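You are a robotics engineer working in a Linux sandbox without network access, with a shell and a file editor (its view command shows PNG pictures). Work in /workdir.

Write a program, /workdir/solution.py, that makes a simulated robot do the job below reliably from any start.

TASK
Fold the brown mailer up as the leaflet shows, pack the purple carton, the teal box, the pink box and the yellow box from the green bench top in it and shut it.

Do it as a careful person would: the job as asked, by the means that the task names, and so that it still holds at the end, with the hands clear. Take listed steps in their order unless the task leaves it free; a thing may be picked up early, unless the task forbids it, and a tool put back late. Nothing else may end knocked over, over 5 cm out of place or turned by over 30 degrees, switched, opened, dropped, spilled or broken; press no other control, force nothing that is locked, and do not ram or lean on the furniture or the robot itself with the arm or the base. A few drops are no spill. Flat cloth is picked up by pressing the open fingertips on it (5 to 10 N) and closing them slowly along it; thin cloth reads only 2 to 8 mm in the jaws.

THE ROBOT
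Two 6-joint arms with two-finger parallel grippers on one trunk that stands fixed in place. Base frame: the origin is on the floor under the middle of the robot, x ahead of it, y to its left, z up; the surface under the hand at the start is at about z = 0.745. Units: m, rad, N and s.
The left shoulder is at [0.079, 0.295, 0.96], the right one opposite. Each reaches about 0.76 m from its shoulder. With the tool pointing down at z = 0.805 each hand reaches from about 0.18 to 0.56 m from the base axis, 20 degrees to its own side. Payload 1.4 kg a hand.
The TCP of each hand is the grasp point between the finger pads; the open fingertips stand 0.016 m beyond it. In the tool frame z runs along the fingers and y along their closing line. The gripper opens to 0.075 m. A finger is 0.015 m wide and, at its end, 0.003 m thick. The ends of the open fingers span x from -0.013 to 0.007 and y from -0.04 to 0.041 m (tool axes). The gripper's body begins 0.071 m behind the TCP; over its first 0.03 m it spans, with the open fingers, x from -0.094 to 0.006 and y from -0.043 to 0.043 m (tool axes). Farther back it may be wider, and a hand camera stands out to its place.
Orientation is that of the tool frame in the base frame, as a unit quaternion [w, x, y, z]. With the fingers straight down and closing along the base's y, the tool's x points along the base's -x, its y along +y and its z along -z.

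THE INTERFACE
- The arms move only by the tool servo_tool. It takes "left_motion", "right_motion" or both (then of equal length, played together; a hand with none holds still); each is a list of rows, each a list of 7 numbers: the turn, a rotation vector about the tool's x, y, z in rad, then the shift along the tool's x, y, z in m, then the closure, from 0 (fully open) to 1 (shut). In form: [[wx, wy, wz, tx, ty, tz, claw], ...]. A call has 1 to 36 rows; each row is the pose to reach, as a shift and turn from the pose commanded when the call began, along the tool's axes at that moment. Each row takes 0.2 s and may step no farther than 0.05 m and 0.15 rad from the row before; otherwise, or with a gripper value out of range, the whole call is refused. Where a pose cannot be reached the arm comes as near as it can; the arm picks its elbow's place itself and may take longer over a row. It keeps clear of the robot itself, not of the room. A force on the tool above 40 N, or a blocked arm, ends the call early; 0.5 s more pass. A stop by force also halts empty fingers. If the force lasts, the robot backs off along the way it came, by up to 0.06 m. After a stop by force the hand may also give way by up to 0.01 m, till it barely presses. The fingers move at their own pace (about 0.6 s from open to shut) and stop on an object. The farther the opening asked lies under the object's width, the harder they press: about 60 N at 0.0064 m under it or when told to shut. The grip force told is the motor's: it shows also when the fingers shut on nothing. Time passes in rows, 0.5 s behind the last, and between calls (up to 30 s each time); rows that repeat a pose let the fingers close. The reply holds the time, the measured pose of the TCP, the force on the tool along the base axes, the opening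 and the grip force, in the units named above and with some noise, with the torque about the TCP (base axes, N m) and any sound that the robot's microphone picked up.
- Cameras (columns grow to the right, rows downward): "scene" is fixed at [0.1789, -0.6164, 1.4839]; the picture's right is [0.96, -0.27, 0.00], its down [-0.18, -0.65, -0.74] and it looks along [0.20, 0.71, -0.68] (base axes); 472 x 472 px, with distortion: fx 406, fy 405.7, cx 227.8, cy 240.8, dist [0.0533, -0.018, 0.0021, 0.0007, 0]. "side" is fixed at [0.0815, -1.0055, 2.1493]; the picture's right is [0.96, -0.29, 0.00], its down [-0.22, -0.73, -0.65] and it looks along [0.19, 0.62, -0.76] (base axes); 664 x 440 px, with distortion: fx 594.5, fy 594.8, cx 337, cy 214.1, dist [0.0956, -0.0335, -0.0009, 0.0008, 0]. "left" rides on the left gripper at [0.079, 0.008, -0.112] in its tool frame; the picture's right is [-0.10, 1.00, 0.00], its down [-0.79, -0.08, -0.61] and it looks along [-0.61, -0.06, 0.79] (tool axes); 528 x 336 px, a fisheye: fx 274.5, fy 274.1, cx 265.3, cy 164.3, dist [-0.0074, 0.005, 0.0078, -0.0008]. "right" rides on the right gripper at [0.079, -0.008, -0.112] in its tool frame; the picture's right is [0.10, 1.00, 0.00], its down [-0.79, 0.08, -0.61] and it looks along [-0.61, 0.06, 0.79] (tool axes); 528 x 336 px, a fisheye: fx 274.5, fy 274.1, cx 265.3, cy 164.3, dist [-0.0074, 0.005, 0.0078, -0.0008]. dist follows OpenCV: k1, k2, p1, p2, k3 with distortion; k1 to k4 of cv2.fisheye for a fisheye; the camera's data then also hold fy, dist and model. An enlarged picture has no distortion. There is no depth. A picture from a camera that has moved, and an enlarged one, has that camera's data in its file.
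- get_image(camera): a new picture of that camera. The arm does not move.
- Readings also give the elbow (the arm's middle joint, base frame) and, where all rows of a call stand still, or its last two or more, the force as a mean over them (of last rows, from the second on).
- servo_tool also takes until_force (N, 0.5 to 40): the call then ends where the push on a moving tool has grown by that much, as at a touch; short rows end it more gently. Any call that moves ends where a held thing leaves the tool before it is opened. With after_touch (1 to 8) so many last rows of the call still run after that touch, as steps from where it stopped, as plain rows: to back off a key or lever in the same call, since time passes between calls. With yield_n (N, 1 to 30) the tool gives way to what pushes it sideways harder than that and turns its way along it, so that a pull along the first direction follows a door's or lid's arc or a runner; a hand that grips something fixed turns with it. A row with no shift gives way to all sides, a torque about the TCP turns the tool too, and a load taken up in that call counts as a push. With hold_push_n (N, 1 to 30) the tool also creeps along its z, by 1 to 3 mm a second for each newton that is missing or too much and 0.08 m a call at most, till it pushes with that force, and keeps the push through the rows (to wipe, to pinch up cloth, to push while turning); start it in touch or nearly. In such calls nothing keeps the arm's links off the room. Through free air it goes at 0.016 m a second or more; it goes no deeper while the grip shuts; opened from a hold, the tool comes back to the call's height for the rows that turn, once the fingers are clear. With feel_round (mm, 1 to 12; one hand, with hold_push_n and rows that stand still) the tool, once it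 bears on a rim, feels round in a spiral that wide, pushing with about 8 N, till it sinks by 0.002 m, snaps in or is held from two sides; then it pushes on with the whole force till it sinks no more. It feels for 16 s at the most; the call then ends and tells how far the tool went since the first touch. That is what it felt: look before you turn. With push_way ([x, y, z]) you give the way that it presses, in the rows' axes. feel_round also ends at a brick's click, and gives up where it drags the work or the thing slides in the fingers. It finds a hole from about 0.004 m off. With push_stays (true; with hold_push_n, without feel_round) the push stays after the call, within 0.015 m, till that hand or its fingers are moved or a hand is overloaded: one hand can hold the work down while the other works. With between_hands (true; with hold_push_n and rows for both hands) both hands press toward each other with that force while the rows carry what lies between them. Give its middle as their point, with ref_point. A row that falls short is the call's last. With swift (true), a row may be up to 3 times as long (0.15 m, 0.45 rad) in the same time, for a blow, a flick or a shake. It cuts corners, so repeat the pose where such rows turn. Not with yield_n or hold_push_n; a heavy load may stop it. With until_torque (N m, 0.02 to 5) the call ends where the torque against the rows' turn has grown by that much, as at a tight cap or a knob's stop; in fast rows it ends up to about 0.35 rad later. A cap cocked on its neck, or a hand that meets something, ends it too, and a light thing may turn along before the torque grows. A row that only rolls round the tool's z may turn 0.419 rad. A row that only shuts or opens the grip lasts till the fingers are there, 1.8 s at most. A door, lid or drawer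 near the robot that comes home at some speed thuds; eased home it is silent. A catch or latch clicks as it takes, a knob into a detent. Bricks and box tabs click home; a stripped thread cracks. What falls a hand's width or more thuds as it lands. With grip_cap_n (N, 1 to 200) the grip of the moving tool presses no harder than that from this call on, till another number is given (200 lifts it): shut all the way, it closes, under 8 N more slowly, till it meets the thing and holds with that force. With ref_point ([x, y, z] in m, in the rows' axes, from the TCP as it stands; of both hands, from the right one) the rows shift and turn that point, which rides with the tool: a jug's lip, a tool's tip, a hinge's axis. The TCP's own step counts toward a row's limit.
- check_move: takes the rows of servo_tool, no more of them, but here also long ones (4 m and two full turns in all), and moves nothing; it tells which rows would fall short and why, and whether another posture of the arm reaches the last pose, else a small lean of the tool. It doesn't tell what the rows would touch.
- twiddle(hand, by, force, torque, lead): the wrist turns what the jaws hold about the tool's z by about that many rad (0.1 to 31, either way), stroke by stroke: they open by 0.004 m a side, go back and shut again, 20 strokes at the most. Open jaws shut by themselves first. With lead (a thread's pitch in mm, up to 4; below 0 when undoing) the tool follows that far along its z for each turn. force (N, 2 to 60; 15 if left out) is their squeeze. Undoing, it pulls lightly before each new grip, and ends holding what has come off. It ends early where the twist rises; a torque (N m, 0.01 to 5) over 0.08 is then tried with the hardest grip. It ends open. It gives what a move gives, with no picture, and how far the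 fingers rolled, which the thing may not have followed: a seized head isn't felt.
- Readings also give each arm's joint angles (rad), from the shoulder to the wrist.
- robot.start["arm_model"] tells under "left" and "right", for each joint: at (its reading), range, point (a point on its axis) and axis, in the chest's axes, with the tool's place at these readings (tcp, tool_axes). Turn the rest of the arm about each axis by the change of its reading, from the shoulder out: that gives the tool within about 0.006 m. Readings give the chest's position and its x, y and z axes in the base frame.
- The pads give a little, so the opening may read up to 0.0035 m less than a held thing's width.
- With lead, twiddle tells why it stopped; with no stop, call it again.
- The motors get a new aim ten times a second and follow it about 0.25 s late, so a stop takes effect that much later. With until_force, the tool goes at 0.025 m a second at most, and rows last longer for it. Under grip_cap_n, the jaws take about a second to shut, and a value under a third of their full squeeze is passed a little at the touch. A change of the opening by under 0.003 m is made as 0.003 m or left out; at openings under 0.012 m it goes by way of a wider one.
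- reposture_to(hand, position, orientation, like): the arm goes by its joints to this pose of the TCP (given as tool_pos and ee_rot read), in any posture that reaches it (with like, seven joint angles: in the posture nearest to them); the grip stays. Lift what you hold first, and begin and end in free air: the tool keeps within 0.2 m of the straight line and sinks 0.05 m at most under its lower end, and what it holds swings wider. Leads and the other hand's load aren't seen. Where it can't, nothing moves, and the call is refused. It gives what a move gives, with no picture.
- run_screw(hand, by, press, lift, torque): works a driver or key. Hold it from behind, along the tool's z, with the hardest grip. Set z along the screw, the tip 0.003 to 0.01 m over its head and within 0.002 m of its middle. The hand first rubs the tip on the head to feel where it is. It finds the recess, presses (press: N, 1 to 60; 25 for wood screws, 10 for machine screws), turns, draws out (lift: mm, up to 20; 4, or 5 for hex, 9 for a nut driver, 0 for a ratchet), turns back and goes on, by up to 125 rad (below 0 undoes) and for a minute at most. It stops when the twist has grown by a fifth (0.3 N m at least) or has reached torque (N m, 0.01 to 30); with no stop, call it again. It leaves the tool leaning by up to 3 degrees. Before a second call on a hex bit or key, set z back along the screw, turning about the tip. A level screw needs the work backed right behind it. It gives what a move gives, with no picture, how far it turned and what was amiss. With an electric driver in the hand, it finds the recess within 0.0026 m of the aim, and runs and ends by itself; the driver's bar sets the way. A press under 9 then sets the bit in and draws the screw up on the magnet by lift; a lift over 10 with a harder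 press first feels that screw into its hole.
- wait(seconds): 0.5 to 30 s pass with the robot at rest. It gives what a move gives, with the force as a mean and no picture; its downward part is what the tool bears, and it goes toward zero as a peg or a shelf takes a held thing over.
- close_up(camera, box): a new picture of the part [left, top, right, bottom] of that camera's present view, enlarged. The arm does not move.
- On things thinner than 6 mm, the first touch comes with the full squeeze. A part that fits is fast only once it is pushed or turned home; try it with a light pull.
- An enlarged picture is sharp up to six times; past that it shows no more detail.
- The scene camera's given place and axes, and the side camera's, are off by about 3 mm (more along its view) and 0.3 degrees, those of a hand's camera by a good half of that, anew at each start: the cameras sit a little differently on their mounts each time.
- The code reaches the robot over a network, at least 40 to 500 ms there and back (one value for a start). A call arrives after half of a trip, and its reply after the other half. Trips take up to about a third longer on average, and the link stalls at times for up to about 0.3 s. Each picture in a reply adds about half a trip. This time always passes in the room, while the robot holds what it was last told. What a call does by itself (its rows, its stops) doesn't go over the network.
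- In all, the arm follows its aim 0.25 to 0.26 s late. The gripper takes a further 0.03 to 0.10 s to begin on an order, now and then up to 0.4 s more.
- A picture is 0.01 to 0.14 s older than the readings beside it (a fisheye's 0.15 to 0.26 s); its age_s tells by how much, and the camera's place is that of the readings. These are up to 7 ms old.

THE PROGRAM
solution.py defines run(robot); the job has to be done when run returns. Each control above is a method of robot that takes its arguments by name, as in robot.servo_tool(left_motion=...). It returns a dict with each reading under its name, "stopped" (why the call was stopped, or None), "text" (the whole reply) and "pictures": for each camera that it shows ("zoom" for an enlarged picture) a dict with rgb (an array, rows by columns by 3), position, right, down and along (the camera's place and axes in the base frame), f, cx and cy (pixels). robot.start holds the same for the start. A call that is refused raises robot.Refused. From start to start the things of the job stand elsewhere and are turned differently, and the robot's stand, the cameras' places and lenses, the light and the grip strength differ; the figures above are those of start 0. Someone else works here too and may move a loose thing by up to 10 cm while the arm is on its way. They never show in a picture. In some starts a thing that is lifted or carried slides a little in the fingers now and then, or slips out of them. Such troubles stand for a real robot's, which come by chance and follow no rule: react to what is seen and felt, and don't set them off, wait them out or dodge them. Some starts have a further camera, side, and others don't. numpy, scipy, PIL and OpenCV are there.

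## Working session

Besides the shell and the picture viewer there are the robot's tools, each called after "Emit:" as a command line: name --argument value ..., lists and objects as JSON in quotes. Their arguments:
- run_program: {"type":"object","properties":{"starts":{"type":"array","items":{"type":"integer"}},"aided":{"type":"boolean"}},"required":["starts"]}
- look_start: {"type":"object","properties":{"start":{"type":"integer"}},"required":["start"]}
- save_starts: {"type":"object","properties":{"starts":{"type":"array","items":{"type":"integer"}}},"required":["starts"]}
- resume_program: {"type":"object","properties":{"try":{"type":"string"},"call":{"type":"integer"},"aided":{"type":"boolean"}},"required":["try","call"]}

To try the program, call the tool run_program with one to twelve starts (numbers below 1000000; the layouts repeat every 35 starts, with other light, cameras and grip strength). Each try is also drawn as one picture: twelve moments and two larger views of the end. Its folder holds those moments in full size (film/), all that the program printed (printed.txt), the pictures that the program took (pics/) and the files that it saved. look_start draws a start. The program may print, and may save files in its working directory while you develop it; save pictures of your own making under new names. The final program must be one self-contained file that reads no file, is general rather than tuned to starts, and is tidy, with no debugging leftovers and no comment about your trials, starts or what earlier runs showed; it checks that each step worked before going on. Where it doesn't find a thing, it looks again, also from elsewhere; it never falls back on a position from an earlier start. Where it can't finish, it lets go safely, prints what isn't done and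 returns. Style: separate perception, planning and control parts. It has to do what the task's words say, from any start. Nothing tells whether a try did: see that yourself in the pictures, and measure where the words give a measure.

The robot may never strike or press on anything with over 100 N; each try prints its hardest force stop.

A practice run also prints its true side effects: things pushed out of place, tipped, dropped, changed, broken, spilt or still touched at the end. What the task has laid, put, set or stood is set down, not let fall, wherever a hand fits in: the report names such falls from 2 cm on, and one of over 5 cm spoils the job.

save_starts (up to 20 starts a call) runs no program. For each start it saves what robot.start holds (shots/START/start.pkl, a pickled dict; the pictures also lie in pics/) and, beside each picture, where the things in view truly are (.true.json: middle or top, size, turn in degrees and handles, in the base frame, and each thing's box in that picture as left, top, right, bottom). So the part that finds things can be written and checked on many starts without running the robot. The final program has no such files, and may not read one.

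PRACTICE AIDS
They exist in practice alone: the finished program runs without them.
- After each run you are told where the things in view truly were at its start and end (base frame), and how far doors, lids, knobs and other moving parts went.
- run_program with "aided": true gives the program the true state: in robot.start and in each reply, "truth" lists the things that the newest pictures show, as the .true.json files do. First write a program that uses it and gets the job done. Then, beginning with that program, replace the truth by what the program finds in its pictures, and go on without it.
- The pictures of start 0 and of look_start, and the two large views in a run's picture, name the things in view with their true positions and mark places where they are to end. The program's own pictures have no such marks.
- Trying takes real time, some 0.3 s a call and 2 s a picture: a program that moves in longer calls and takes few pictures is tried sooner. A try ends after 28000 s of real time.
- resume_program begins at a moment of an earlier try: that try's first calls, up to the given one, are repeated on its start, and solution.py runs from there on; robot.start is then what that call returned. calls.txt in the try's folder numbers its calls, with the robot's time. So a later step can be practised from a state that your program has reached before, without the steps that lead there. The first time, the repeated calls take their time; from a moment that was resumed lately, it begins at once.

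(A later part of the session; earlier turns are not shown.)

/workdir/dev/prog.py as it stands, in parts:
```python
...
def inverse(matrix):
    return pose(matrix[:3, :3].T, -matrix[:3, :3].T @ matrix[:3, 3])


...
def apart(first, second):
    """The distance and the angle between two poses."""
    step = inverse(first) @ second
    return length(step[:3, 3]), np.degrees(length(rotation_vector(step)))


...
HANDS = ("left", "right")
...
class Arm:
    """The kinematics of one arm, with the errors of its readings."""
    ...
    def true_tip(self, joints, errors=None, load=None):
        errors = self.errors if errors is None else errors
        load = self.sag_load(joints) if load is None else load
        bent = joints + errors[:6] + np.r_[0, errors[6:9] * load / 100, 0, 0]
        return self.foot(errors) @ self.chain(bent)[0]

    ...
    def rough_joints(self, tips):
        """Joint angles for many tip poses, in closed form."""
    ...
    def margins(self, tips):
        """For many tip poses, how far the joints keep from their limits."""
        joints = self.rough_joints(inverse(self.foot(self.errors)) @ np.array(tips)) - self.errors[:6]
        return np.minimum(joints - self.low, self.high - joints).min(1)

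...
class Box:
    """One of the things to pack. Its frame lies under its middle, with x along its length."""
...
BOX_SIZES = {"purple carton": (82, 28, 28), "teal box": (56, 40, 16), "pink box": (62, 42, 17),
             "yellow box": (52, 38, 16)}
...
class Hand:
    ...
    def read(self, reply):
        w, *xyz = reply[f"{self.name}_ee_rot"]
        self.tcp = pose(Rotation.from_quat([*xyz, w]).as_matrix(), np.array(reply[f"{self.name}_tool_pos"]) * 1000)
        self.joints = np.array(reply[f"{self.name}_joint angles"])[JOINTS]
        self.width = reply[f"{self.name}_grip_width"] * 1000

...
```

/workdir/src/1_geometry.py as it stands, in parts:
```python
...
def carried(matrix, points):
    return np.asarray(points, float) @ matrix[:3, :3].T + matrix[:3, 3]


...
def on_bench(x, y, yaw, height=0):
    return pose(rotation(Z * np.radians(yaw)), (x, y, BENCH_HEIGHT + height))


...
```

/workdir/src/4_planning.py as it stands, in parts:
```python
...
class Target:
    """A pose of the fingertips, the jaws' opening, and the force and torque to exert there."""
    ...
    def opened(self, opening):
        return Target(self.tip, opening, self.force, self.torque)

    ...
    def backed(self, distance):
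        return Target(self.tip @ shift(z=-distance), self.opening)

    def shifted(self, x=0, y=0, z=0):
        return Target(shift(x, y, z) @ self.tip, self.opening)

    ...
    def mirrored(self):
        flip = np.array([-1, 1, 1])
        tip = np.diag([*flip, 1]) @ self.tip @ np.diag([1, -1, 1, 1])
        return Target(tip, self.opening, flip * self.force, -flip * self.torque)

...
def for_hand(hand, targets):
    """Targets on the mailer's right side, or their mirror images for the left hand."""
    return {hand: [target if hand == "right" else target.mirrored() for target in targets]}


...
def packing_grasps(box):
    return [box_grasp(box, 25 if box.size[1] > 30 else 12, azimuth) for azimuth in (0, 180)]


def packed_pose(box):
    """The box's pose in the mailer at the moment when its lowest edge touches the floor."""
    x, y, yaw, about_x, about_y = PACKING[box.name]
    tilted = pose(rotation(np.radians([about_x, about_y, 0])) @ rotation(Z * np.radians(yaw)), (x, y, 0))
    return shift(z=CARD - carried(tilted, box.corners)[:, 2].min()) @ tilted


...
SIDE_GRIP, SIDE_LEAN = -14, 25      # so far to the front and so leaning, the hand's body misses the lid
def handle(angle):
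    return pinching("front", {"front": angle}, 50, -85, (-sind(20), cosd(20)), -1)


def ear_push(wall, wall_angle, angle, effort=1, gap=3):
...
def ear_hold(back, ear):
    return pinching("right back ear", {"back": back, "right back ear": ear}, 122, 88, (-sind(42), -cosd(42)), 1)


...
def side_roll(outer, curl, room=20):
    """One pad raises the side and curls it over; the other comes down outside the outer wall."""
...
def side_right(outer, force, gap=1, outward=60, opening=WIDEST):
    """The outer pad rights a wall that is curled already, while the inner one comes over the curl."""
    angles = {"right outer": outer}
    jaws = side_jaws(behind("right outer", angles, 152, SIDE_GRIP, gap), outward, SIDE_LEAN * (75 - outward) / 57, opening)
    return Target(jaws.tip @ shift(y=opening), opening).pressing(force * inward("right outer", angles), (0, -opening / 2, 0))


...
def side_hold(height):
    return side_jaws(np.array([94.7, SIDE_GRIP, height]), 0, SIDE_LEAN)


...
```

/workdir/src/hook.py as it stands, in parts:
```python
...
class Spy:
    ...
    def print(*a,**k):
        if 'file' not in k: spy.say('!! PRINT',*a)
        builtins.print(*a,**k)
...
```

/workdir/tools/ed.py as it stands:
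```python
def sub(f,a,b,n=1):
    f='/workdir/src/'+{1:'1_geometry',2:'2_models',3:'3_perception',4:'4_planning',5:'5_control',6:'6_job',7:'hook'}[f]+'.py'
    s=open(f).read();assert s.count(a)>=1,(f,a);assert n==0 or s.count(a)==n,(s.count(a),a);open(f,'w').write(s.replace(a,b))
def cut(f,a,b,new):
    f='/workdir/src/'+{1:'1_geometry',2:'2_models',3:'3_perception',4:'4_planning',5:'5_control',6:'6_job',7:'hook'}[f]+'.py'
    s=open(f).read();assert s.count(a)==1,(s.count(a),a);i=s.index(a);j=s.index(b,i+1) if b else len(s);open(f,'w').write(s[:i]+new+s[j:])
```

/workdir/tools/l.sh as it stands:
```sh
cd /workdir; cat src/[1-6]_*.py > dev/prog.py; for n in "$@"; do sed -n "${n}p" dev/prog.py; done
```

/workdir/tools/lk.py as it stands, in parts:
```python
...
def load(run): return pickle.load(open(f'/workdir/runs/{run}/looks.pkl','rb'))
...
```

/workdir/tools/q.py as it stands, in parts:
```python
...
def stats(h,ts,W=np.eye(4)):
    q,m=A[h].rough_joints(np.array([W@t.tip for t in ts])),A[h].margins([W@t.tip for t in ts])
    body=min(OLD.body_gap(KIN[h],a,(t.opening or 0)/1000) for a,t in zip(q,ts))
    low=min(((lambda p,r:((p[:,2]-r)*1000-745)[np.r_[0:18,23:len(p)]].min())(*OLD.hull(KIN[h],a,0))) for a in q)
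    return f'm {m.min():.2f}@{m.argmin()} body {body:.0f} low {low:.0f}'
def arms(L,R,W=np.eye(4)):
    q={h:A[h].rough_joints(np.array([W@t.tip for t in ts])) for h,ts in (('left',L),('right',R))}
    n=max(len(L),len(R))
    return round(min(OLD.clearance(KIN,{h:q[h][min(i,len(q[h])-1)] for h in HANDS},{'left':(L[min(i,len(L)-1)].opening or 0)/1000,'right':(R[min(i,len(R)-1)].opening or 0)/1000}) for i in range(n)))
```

```bash
cd /workdir; python3 - <<'E'
import sys; sys.path.insert(0,'tools')
from q import *
first,st=pickle.load(open('runs/073_start19/states.pkl','rb'));s=st[231];a=Arm('left',first);a.errors=s['hands']['left'][0];W=s['job']['place']
r=ear_push('back',78,0,0,14)
for t in for_hand('left',[r.shifted(70,-15,55),r.shifted(50,0,10),r])['left']:
    tip=W@t.tip;asked=tip
    for _ in range(6):
        j=a.rough_joints(asked[None])[0];re=a.true_tip(j);asked=tip@inverse(re)@asked;print(j,np.round(apart(re,tip),1))
    print(a.margins([tip]))
print(a.shoulder,A['left'].shoulder,first['chest position'])
E
```

```text
[-0.0888  1.0966  1.0672  1.3548  0.9261  0.7264] [21.2  3.8]
[-0.0779  1.3304  0.6156  1.646   0.9109  0.6779] [1.4 0.1]
[-0.0785  1.3238  0.6232  1.644   0.9105  0.6793] [0. 0.]
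[-0.0784  1.3239  0.6229  1.6441  0.9105  0.6794] [0. 0.]
[-0.0784  1.3239  0.6229  1.6441  0.9105  0.6793] [0. 0.]
[-0.0784  1.3239  0.6229  1.6441  0.9105  0.6793] [0. 0.]
[-0.1065]
[-0.0438  1.2395  0.9648  1.2821  0.9102  0.7794] [20.1  3.8]
[-0.0344  1.6001  0.2402  1.7209  0.8946  0.7286] [1.5 0.1]
[-0.035   1.5972  0.2402  1.7227  0.8942  0.73  ] [0.2 0. ]
[-0.0349  1.5972  0.2402  1.7226  0.8942  0.7301] [0.2 0. ]
[-0.0349  1.5972  0.2402  1.7226  0.8942  0.7301] [0.2 0. ]
[-0.0349  1.5696  0.2967  1.6937  0.8942  0.7301] [0.1 0. ]
[-0.1558]
[0.061  1.227  1.0264 1.1527 0.8787 0.9076] [17.8  3.8]
[0.0641 1.4659 0.5469 1.4736 0.8628 0.848 ] [1.5 0.1]
[0.0636 1.4555 0.5621 1.4675 0.862  0.8494] [0. 0.]
[0.0636 1.4559 0.5614 1.4679 0.862  0.8494] [0. 0.]
[0.0637 1.4559 0.5615 1.4679 0.862  0.8494] [0. 0.]
[0.0637 1.4559 0.5615 1.4679 0.862  0.8494] [0. 0.]
[0.07]
[ 60.  299.9 959.9] [ 60.  299.9 959.9] [-0.0, -0.0001, 0.9599]
```

```bash
cd /workdir; cat > /tmp/e2.py <<'E'
import sys; sys.path.insert(0,'tools')
from ed import *
sub(4,"outward, SIDE_LEAN * (75 - outward) / 57, opening)","outward, SIDE_LEAN + (outward - 22) / 2, opening)")
E
python3 /tmp/e2.py; sh tools/l.sh; python3 - <<'E'
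import sys; sys.path.insert(0,'tools')
from q import *
for x in (387,375,363):
    W=on_bench(x,0,-90)
    r=ear_push('back',70,0,0,14);P=[r.shifted(70,-15,55),r.shifted(50,0,10),r]+[ear_push('back',70,a) for a in np.linspace(0,148,8)]
    f=ear_push('front',90,0,0,14);F=[f.shifted(70,-15,55),f.shifted(50,0,10),f]+[ear_push('front',90,a) for a in np.linspace(0,148,8)]
    print(x,stats('right',[handle(90),handle(80).opened(40),handle(80).backed(85)],W),'|',stats('right',P,W),'|',stats('right',F,W))
for W in (on_bench(387,0,-90),on_bench(387,-100,-90)):
  for h in HANDS:
    m=lambda ts:for_hand(h,ts)[h]
    R=[side_right(50,0,14).backed(70),side_right(40,0,14)]+[side_right(a,0) for a in (50,70,90)]+[side_right(90,2,1,*j) for j in np.linspace((60,75),(22,52),6)]+[side_roll(90,100,0)]
    o=[ear_hold(80,95).mirrored()] if h=='right' else [side_hold(45)]
    print(h,stats(h,m(R),W),'| arms',*[arms(*( (o,m(X_)) if h=='right' else (m(X_),o)),W) for X_ in (R,)])
for t in R[::2]: print(t.tip[:3,3].round(),round(t.opening or 0),'in',carried(t.tip,(0,(t.opening or 0)/2,0)).round(),'out',carried(t.tip,(0,-(t.opening or 0)/2,0)).round(),'corner',carried(t.tip,(-94,0,-87)).round())
W=on_bench(387,0,-90)
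for name,size in BOX_SIZES.items():
    b=Box(name,size);t=Target(packed_pose(b)@packing_grasps(b)[0]);print(name,t.tip[:3].round(2).tolist(),stats('left',[t,t.shifted(x=-24 if name[0:2]=='pu' else 0)],W))
print(open('src/1_geometry.py').read().split('def leaning')[1][:500])
E
```

```text
387 m 0.84@1 body 80 low 98 | m 0.23@0 body 183 low 10 | m 0.43@1 body 56 low 49
375 m 0.81@1 body 68 low 98 | m 0.28@0 body 189 low 10 | m 0.38@1 body 44 low 49
363 m 0.77@1 body 56 low 98 | m 0.32@0 body 186 low 10 | m 0.33@1 body 32 low 49
left m 0.36@0 body 30 low 50 | arms 92
right m 0.36@0 body 30 low 50 | arms 87
left m 0.42@0 body 30 low 50 | arms 95
right m 0.33@1 body 30 low 50 | arms 84
[191. -38.  93.] 75 in [176. -38. 127.] out [205. -38.  58.] corner [296.  20. 136.]
[120. -14.  76.] 75 in [106. -14. 110.] out [135. -14.  41.] corner [226.  44. 120.]
[ 86. -14.  90.] 75 in [ 72. -14. 124.] out [101. -14.  55.] corner [192.  44. 134.]
[ 83. -14.  86.] 70 in [ 65. -14. 116.] out [101. -14.  55.] corner [184.  38. 145.]
[ 78. -14.  76.] 61 in [ 55. -14.  96.] out [101. -14.  55.] corner [157.  34. 164.]
[ 77. -14.  66.] 52 in [ 53. -14.  76.] out [101. -14.  55.] corner [124.  38. 173.]
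purple carton [[-0.98, 0.0, 0.21, 25.25], [0.07, 0.93, 0.35, 30.04], [-0.19, 0.36, -0.91, 18.12]] m 1.22@0 body 144 low 85
teal box [[0.0, -1.0, -0.0, 4.0], [-0.91, -0.0, 0.42, -12.46], [-0.42, -0.0, -0.91, 8.91]] m 1.17@0 body 50 low 70
pink box [[-0.08, -0.98, -0.17, -43.74], [-0.91, -0.0, 0.42, -0.46], [-0.41, 0.19, -0.89, 13.3]] m 1.03@0 body 62 low 73
yellow box [[0.1, -0.97, 0.2, 50.62], [-0.91, -0.0, 0.42, -11.46], [-0.41, -0.22, -0.88, 13.03]] m 1.21@0 body 51 low 72
(lean, azimuth, roll):
    """Axes of a tool whose body leans toward the azimuth; at roll 180 its camera hangs below."""
    toward = X * cosd(azimuth) + Y * sind(azimuth)
    upright = axes_along(-toward * sind(lean) - Z * cosd(lean), Z * sind(lean) - toward * cosd(lean))
    return upright @ rotation(Z * np.radians(roll))


def on_bench(x, y, yaw, height=0):
    return pose(rotation(Z * np.radians(yaw)), (x, y, BENCH_HEIGHT + height))


def bench_place(matrix):
    """x, y and yaw of a pose.""
```

```bash
cd /workdir; wc -l src/*.py; cat src/4_planning.py
```

```text
   135 src/1_geometry.py
   253 src/2_models.py
   302 src/3_perception.py
   403 src/4_planning.py
   232 src/5_control.py
   721 src/6_job.py
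   150 src/hook.py
  2196 total
# ======================================================================================
# Planning
# ======================================================================================

class Target:
    """A pose of the fingertips, the jaws' opening, and the force and torque to exert there."""

    def __init__(self, tip, opening=None, force=(0, 0, 0), torque=(0, 0, 0)):
        self.tip, self.opening = tip, opening
        self.force, self.torque = np.array(force, float), np.array(torque, float)

    def pressing(self, force, at=(0, 0, 0)):
        """With a further force, at a point given in the tool's axes."""
        torque = np.cross(self.tip[:3, :3] @ at, force)
        return Target(self.tip, self.opening, self.force + force, self.torque + torque)

    def opened(self, opening):
        return Target(self.tip, opening, self.force, self.torque)

    def relaxed(self):
        return Target(self.tip, self.opening)

    def backed(self, distance):
        return Target(self.tip @ shift(z=-distance), self.opening)

    def shifted(self, x=0, y=0, z=0):
        return Target(shift(x, y, z) @ self.tip, self.opening)

    def moved(self, matrix):
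        axes = matrix[:3, :3]
        return Target(matrix @ self.tip, self.opening, axes @ self.force, axes @ self.torque)

    def mirrored(self):
        flip = np.array([-1, 1, 1])
        tip = np.diag([*flip, 1]) @ self.tip @ np.diag([1, -1, 1, 1])
        return Target(tip, self.opening, flip * self.force, -flip * self.torque)

    def toward(self, other, share):
        return Target(between(self.tip, other.tip, share), other.opening,
                      self.force + share * (other.force - self.force),
                      self.torque + share * (other.torque - self.torque))


def for_hand(hand, targets):
    """Targets on the mailer's right side, or their mirror images for the left hand."""
    return {hand: [target if hand == "right" else target.mirrored() for target in targets]}


def fingertip(point, attitude, opening=0):
    return Target(pose(leaning(*attitude), point), opening)


def behind(panel, angles, x, y, gap=0):
    """A point at a gap from the outer face of a panel."""
    return carried(panel_poses(angles)[panel], (x, y, -CARD / 2 - gap))


def inward(panel, angles):
    return panel_poses(angles)[panel][:3, 2]


def pushing(panel, angles, x, y, gap, attitude, force):
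    """Shut fingers that push on the outer face of a panel."""
    point = np.maximum(behind(panel, angles, x, y, gap), (-np.inf, -np.inf, 7))
    return fingertip(point, attitude).pressing(force * inward(panel, angles))


def pinching(panel, angles, x, y, pointing, face):
    """Jaws on both faces of a panel, pointing along a direction of the blank."""
    along = unit([*pointing, 0])
    axes = np.column_stack([np.cross(face * Z, along), face * Z, along])
    return Target(panel_poses(angles)[panel] @ pose(axes, (x, y, 0)), 0)


# ---- Where to look from (base frame) -------------------------------------------------

def watching(hand):
    """Beside the work, with the hand's camera on it."""
    return fingertip((315, 15 - SIDE[hand] * 185, 975), (25, -SIDE[hand] * 112, 180), WIDEST)


def resting(hand):
    return fingertip((300, -20 - SIDE[hand] * 340, 930), (0, 180, 180), WIDEST)


def surveying(hand):
    """Places from which one hand sees its half of the bench."""
    return [fingertip((x, -SIDE[hand] * y, z), (lean, -SIDE[hand] * azimuth, 180), WIDEST)
            for x, y, z, lean, azimuth in ((285, 200, 950, -15, 180), (470, 160, 955, 32, 180),
                                           (470, 340, 955, 30, 195), (285, 350, 935, -18, 180))]


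def calibrating(hand, blank):
    """Varied postures from which the hand's camera sees the flat blank."""
    x, y = np.clip(blank[:2, 3], (350, -50), (420, 80))
    side = -SIDE[hand]
    postures = [(0, 150, 900, 0, 0, 0), (100, 140, 840, -.5, -.3, 1.4), (-20, 170, 830, -.6, 0, 1.5),
                (60, 120, 830, 0, -.5, .7), (-30, 130, 850, 0, 0, -.1), (80, 180, 880, -.3, -.6, 0),
                (0, 190, 820, .15, -.1, 1.2), (40, 120, 860, -.7, -.2, .6)]
    return [Target(pose(rotation([rx * side, ry, 0]) @ rotation([0, 0, -rz * side]) @ leaning(0, 180, 180),
                        (x + dx, y + side * dy, z)), 0) for dx, dy, z, rx, ry, rz in postures]


# ---- Moving the boxes ----------------------------------------------------------------

RELAY = (370, 15)           # where the right hand leaves a box for the left
HOVER = 85
# Balls around the open hand: x, y, z from the fingertips, and the radius.
HAND_HULL = np.array([(0, 38, 0, 6), (0, -38, 0, 6), (0, 50, -82, 14), (0, -50, -82, 14), (-85, 35, -94, 14),
                      (-85, -35, -94, 14), (89, 0, -126, 18), (-44, 0, -160, 42), (-44, 0, -200, 48)], float)


def box_grasp(box, lean, azimuth):
    """The tip's pose in a box's frame, with level jaws that lean toward an azimuth."""
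    axes = leaning(lean, azimuth, 180)
    height = box.size[2] / 2 - 4 + 5 * abs(sind(lean))
    return pose(axes, np.append(axes[:2, 2] * 6, height))


def box_grasps(box):
    """All ways to take a box, best first: the grasp, the same once the jaws have squared it, its width."""
    choices = [(azimuth, twist, box.size[1], abs(twist)) for azimuth in (0, 180)
               for twist in ((0, -10, 10, -20, 20) if box.size[1] > 30 else (0, -15, 15, -30, 30))]
    if box.size[0] < WIDEST - 10:
        choices += [(azimuth, 0, box.size[0], box.size[0] / 2 - 10) for azimuth in (-90, 90)]
    grasps = [(cost + .4 * abs(lean - 12), lean, azimuth, twist, width)
              for azimuth, twist, width, cost in choices for lean in (-38, -30, -20, -10, 0, 12, 22, 30, 38)]
    return [(box_grasp(box, lean, azimuth + twist), box_grasp(box, lean, azimuth), width)
            for _, lean, azimuth, twist, width in sorted(grasps)]


def can_stand(arm, tips, bench, others, margin):
    """For many tip poses: does the arm reach them, and the hand miss trunk, sill and other boxes?"""
    centres, radii = tips[:, None, :3, 3] + HAND_HULL[:, :3] @ tips[:, :3, :3].swapaxes(1, 2), HAND_HULL[:, 3]
    beside_trunk = np.maximum((centres[..., [0, 2, 2]] - (180, 890, 800)) * (1, 1, -1), 0)
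    clear = length(beside_trunk) > radii
    clear &= centres[..., 1] + radii < bench.left - bench.SILL_DEPTH * (centres[..., 2] + radii > bench.SILL_UNDERSIDE)
    for box in others:
        beyond = np.abs(carried(inverse(box.place), centres) - Z * box.size[2] / 2) - box.size / 2
        clear &= length(np.maximum(beyond, 0)) > radii + 6
    return clear.all(1) & (arm.margins(tips) > margin)


def can_take(arm, places, grasp, bench, others, margin):
    """For many places of a box: can the hand come down to this grasp on it?"""
    tips = np.array(places).reshape(-1, 4, 4) @ grasp
    return np.all([can_stand(arm, tips @ shift(z=-back), bench, others, margin) for back in (0, 40, HOVER)], axis=0)


def plan_transfer(arm, box, bench, others, places):
    """The best grasp that takes a box to one of the places, which come in order of preference."""
    places = np.array(places).reshape(-1, 4, 4)
    turns = np.abs(wrapped(np.degrees(np.arctan2(places[:, 1, 0], places[:, 0, 0])) - bench_place(box.place)[2]))
    plans = []
    for rank, (grasp, squared, width) in enumerate(box_grasps(box)):
        if len(plans) < 12 and can_take(arm, [box.place], grasp, bench, others, .15)[0]:
            for index in np.flatnonzero(can_take(arm, places, squared, bench, others, .15) & (turns < 140))[:20]:
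                way = np.array([between(box.place @ squared, places[index] @ squared, share)
                                for share in np.linspace(0, 1, 9)])
                lifted = shift(z=carrying_height(box, places[index], others)) @ way
                if can_stand(arm, shift(z=20) @ way, bench, [], .1).all() and arm.margins(lifted).min() > .1:
                    plans.append((rank + 60 * index / len(places), rank, grasp, squared, width, places[index]))
                    break
    return min(plans)[2:] if plans else None


def parking_places(arm, box, bench, others):
    """Places at the bench's left end, clear of the folding, from which the box can be packed."""
    row = bench.parking_row
    spots = [(x, row + y) for y in (0, 30, 60, -30, -60) for x in np.arange(max(bench.front + 50, 280), bench.back + 50, 10)
             if (y >= 0 or x > 520)
             and all(length(other.place[:2, 3] - (x, row + y)) > box.radius + other.radius + 5 for other in others)]
    places = [on_bench(x, y, yaw) for x, y in sorted(spots, key=lambda spot: spot[0] + 2 * abs(spot[1] - row))
              for yaw in sorted(range(-165, 181, 15), key=lambda yaw: abs(sind(yaw - 20)))]
    for margin in (.25, .12):
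        usable = np.any([can_take(arm, places, grasp, bench, others, margin) for grasp in packing_grasps(box)], axis=0)
        if usable.sum() > 5:
            break
    return list(itertools.compress(places, usable))


def dragging(arm, box):
    """The stroke of shut fingers that press on a far box and draw it nearer."""
    away = unit((box.place[:3, 3] - arm.shoulder) * (1, 1, 0))
    attitude = (52, np.degrees(np.arctan2(-away[1], -away[0])), 90 * arm.side)
    start = fingertip(box.place[:3, 3] + 4 * away + box.size[2] * Z, attitude)
    return start, start.shifted(*-110 * away).pressing(-2 * away)


def carrying_height(box, place, others):
    """As low as the boxes along the way allow."""
    way = np.linspace(box.place[:2, 3], place[:2, 3], 20)
    return max([15] + [other.size[2] + 10 for other in others
                       if length(way - other.place[:2, 3]).min() < box.radius + other.radius + 25])


# Where each box goes in the mailer: x, y, the way its length runs, and its tilt about the mailer's
# x and y, which keeps the fingers off the walls. The wings and the tuck come down outside these.
PACKING = {"purple carton": (24, 34, 180, 21, 0), "pink box": (-45, -3, -90, 0, 11),
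           "teal box": (4, -15, -90, 0, 0), "yellow box": (52, -14, -90, 0, -13)}


def packing_grasps(box):
    return [box_grasp(box, 25 if box.size[1] > 30 else 12, azimuth) for azimuth in (0, 180)]


def packed_pose(box):
    """The box's pose in the mailer at the moment when its lowest edge touches the floor."""
    x, y, yaw, about_x, about_y = PACKING[box.name]
    tilted = pose(rotation(np.radians([about_x, about_y, 0])) @ rotation(Z * np.radians(yaw)), (x, y, 0))
    return shift(z=CARD - carried(tilted, box.corners)[:, 2].min()) @ tilted


# ---- Sliding the blank (base frame) --------------------------------------------------

PRESSING_SPOTS = folded(inner_points(15, 14), {}) * (1, 1, 0)


def next_slide(place, goal, bench):
    """A place on the way to the goal that one stroke reaches."""
    yaw, wanted = bench_place(place)[2], bench_place(goal)[2]
    middle, end = carried(place, BLANK_MIDDLE), carried(goal, BLANK_MIDDLE)
    if abs(wrapped(wanted - yaw)) > 32:
        turned = on_bench(0, 0, yaw + 35 * np.sign(wrapped(wanted - yaw)))
        end[0] = min(end[0], bench.back - 10 - carried(turned, BORDER - BLANK_MIDDLE)[:, 0].max())
        end[0] = max(end[0], bench.front + 90)
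    else:
        turned = on_bench(0, 0, yaw + 1.12 * wrapped(wanted - yaw))
    end = middle + (end - middle) * min(1.1, 110 / (length(end - middle) + 1))
    return pose(turned[:3, :3], end) @ shift(*-BLANK_MIDDLE)


def sliding(arm, start, end, bench):
    """The stroke of one hand that presses on the blank and takes it from start to end."""
    centred = shift(*BLANK_MIDDLE)
    places = [between(start @ centred, end @ centred, share) @ inverse(centred) for share in np.linspace(0, 1, 9)]
    tracks = np.array([carried(place, PRESSING_SPOTS) for place in places]).swapaxes(0, 1) + Z
    wanted = carried(places[4], BLANK_MIDDLE) - (25, 135 * arm.side, 0)
    for track in sorted(tracks, key=lambda track: length((track[4] - wanted) * (.7, 1, 0))):
        stroke, nearest = [], track[:, 0].min()
        for point, step in zip(track, np.diff(track, axis=0, prepend=track[:1])):
            away = point - arm.shoulder
            lean = min(np.interp(length(away[:2]), (300, 560), (12, 30)), np.interp(nearest, (250, 400), (-22, 30)))
            stroke.append(fingertip(point, (lean, np.degrees(np.arctan2(-away[1], -away[0])), 180))
                          .pressing(3.6 * unit(step) - 8 * Z))
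        if nearest > max(bench.front + 25, 250) and arm.margins([target.tip for target in stroke]).min() > .25:
            return stroke
    raise Failed("the blank lies out of reach")


# ---- The front and back walls (from here on in the mailer's frame) -------------------

FRONT_DEPTH = 68
HOLDING_DOWN = fingertip((-25, 32, 1), (20, 150, 90))


def spanning_front(angle, span, inner=0, outer=0, height=-3):
    """One pad on the front wall's crease and one at its edge, each pressing down so hard."""
    crease = np.array([55, -59, CARD])
    edge = carried(panel_poses({"front": angle})["front"], (55, -127, 0)) + Z * CARD / 2
    way = unit(edge - crease - Z * CARD * (angle <= 0))
    axes = np.column_stack([-X, -way, np.cross(X, way)]) @ rotation(Y * np.radians(-10))
    target = Target(pose(axes, crease + Z * height + way * span / 2 - 6 * axes[:, 0]), span)
    return target.pressing(-inner * Z, (6, span / 2, 0)).pressing(-outer * Z, (6, -span / 2, 0))


def front_push(angle, force):
    """One pad of the open jaws lifts the front wall by its edge, then pushes it over well below that."""
    low, inset = max(0, 60 - angle), np.interp(angle, (12, 40, 75, 130), (8, 15, 31, 23))
    pad = behind("front", {"front": angle}, 52, -127 + inset * cosd(low), inset * sind(low) + min(2, angle / 30))
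    axes, panel = leaning(30, -90, 90), panel_poses({"front": angle})["front"]
    target = Target(pose(axes, np.maximum(pad, (-np.inf, -np.inf, 7)) - 22 * axes[:, 1]), 44)
    return target.pressing(force * (panel[:3, 2] + low / 60 * panel[:3, 1]), (0, 22, 0))


def front_hold(angle):
    return pinching("front", {"front": angle}, 45, -105, (0, 1), -1)


def propped(place, angle):
    """The blank tilted up on its right and far corners, so that a hand gets under its left."""
    return place @ turn_about((240, 53, 0), (-94, 162, 0), angle)


def back_hold(angle, slant=29, x=-118, y=108):
    return pinching("back", {"back": angle}, x, y, (cosd(slant), -sind(slant)), -1)


def back_turn(start, angle):
    """In the base frame: the back wall is turned up while the blank comes down and swings round."""
    x, y, yaw = bench_place(start)
    x, yaw, tilt = lookup(angle, [(0, x, yaw, 24), (30, x, -60, 12), (60, 410, -75, 0), (100, 420, -88, 0)])
    moment = 30 + 2 * angle
    target = back_hold(angle).moved(propped(on_bench(x, y, yaw), tilt))
    down = moment / 118 + np.interp(angle, (70, 130), (0, 2))
    return Target(target.tip, 0, -down * Z, .6 * moment * on_bench(x, y, yaw)[:3, 0])


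# ---- The ears and side walls (planned on the right side) -----------------------------

SIDE_GRIP, SIDE_LEAN = -14, 25      # so far to the front and so leaning, the hand's body misses the lid


def handle(angle):
    return pinching("front", {"front": angle}, 50, -85, (-sind(20), cosd(20)), -1)


def ear_push(wall, wall_angle, angle, effort=1, gap=3):
    if wall == "back":
        give, azimuth = lookup(angle, [(0, 0, 20), (30, 3, 16), (60, 1.5, 12), (90, 0, 9.7), (150, -5, 5)])
        attitude, y = (42, azimuth, -15), 78
    else:
        give, attitude, y = 0, (38, np.interp(angle, (0, 60, 140), (-20, 0, 10)), 180), -78
    ear = f"right {wall} ear"
    return pushing(ear, {wall: wall_angle + give, ear: angle}, 135, y, gap, attitude, effort * (.5 + angle / 200))


def ear_hold(back, ear):
    return pinching("right back ear", {"back": back, "right back ear": ear}, 122, 88, (-sind(42), -cosd(42)), 1)


def side_jaws(point, outward, forward, opening=0, force=(0, 0, 0)):
    """Jaws that close along x, with the inner pad at a point, leaning outward and to the robot."""
    axes = axes_along(-np.array([sind(outward), -sind(forward) * cosd(outward), cosd(forward) * cosd(outward)]), -Y)
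    return Target(pose(axes, point - axes[:, 1] * opening / 2), opening).pressing(force, (0, opening / 2, 0))


def side_roll(outer, curl, room=20):
    """One pad raises the side and curls it over; the other comes down outside the outer wall."""
    angles, total = {"right outer": outer, "right top": curl / 2, "right inner": curl / 2}, outer + curl
    outward, forward = lookup(total, [(0, 60, 0), (60, 55, 8), (135, 22, SIDE_LEAN), (195, 18, SIDE_LEAN), (250, 0, SIDE_LEAN)])
    slant, inset = max(0, 107 - outward - total), np.interp(total, (195, 245), (28, 18))
    point = behind("right inner", angles, 240 - inset * cosd(slant), SIDE_GRIP, 2 + inset * sind(slant))
    outside = 99.6 + 68 * cosd(outer) + np.interp(total, (185, 220), (room, min(room, 3)))
    opening = np.interp(total, (120, 150), (0, 1)) * (outside - point[0]) / cosd(outward)
    force = np.interp(total, (0, 60, 135, 270), (.3, .7, 1.4, 2.3)) * inward("right inner", angles)
    return side_jaws(point, outward, forward, min(WIDEST, opening), force)


def side_right(outer, force, gap=1, outward=60, opening=WIDEST):
    """The outer pad rights a wall that is curled already, while the inner one comes over the curl."""
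    angles = {"right outer": outer}
    jaws = side_jaws(behind("right outer", angles, 152, SIDE_GRIP, gap), outward, SIDE_LEAN + (outward - 22) / 2, opening)
    return Target(jaws.tip @ shift(y=opening), opening).pressing(force * inward("right outer", angles), (0, -opening / 2, 0))


def side_approach(x, height):
    return side_jaws(np.array([x, SIDE_GRIP, height]), 60, 0)


def side_raise(outer):
    return side_roll(outer, outer * 8 / 15 - 1)


def side_hold(height):
    return side_jaws(np.array([94.7, SIDE_GRIP, height]), 0, SIDE_LEAN)


# ---- The lid -------------------------------------------------------------------------

WING_HEIGHT = 122
LID_TIPPED = 42


def wing_jaws(point, opening):
    """Jaws from the side, closing along y, with the front pad at a point."""
    return fingertip(point + Y * opening / 2, (68, 0, 180), opening)


def wing_push(angle, effort=1, gap=3, lever=40):
    """The front pad folds the wing in, while the other comes behind the lid."""
    angles = {**WALLS_UP, "right wing": angle}
    point = behind("right wing", angles, 87.4 + lever, WING_HEIGHT + 57.6, gap)
    force = effort * np.interp(angle, (0, 20, 150), (0, .6, 1.8)) * inward("right wing", angles)
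    return wing_jaws(point, max(0, 72 - point[1])).pressing(force)


WING_PINCH = wing_jaws(np.array([65, 60.4 - 2 * CARD, WING_HEIGHT]), 2 * CARD).opened(0)


def lid_turn(angle):
    return turn_about((0, 59, 69.4), X, angle)


def on_lid(panel, lid, tuck, distance, gap=0):
    """A point on the outside of the lid or the tuck, at a distance from the crease between them."""
    return behind(panel, {**WALLS_UP, "lid": lid, "tuck": tuck}, 30, 242 + distance * (1 if panel == "tuck" else -1), gap)


def lid_jaws(pad, slope, opening, rear=False, force=(0, 0, 0)):
    """Jaws astride the tuck's crease, with the front or the rear pad at a point."""
    way, sign = Y * cosd(slope) + Z * sind(slope), -1 if rear else 1
    tip = pose(axes_along(np.cross(way, X), X), pad + sign * way * opening / 2)
    return Target(tip, opening).pressing(force, (0, sign * opening / 2, 0))


def tuck_push(angle, force, gap=2):
    """The front pad pushes the tuck of the tipped lid round, while the rear one comes over the lid."""
    push = force * inward("tuck", {**WALLS_UP, "lid": LID_TIPPED, "tuck": angle})
    slope, opening = lookup(angle, [(0, 12, 68), (50, 7, 68), (80, 7, 68), (105, 7, 58)])
    return lid_jaws(on_lid("tuck", LID_TIPPED, angle, 45, gap), slope, opening, force=push)
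```

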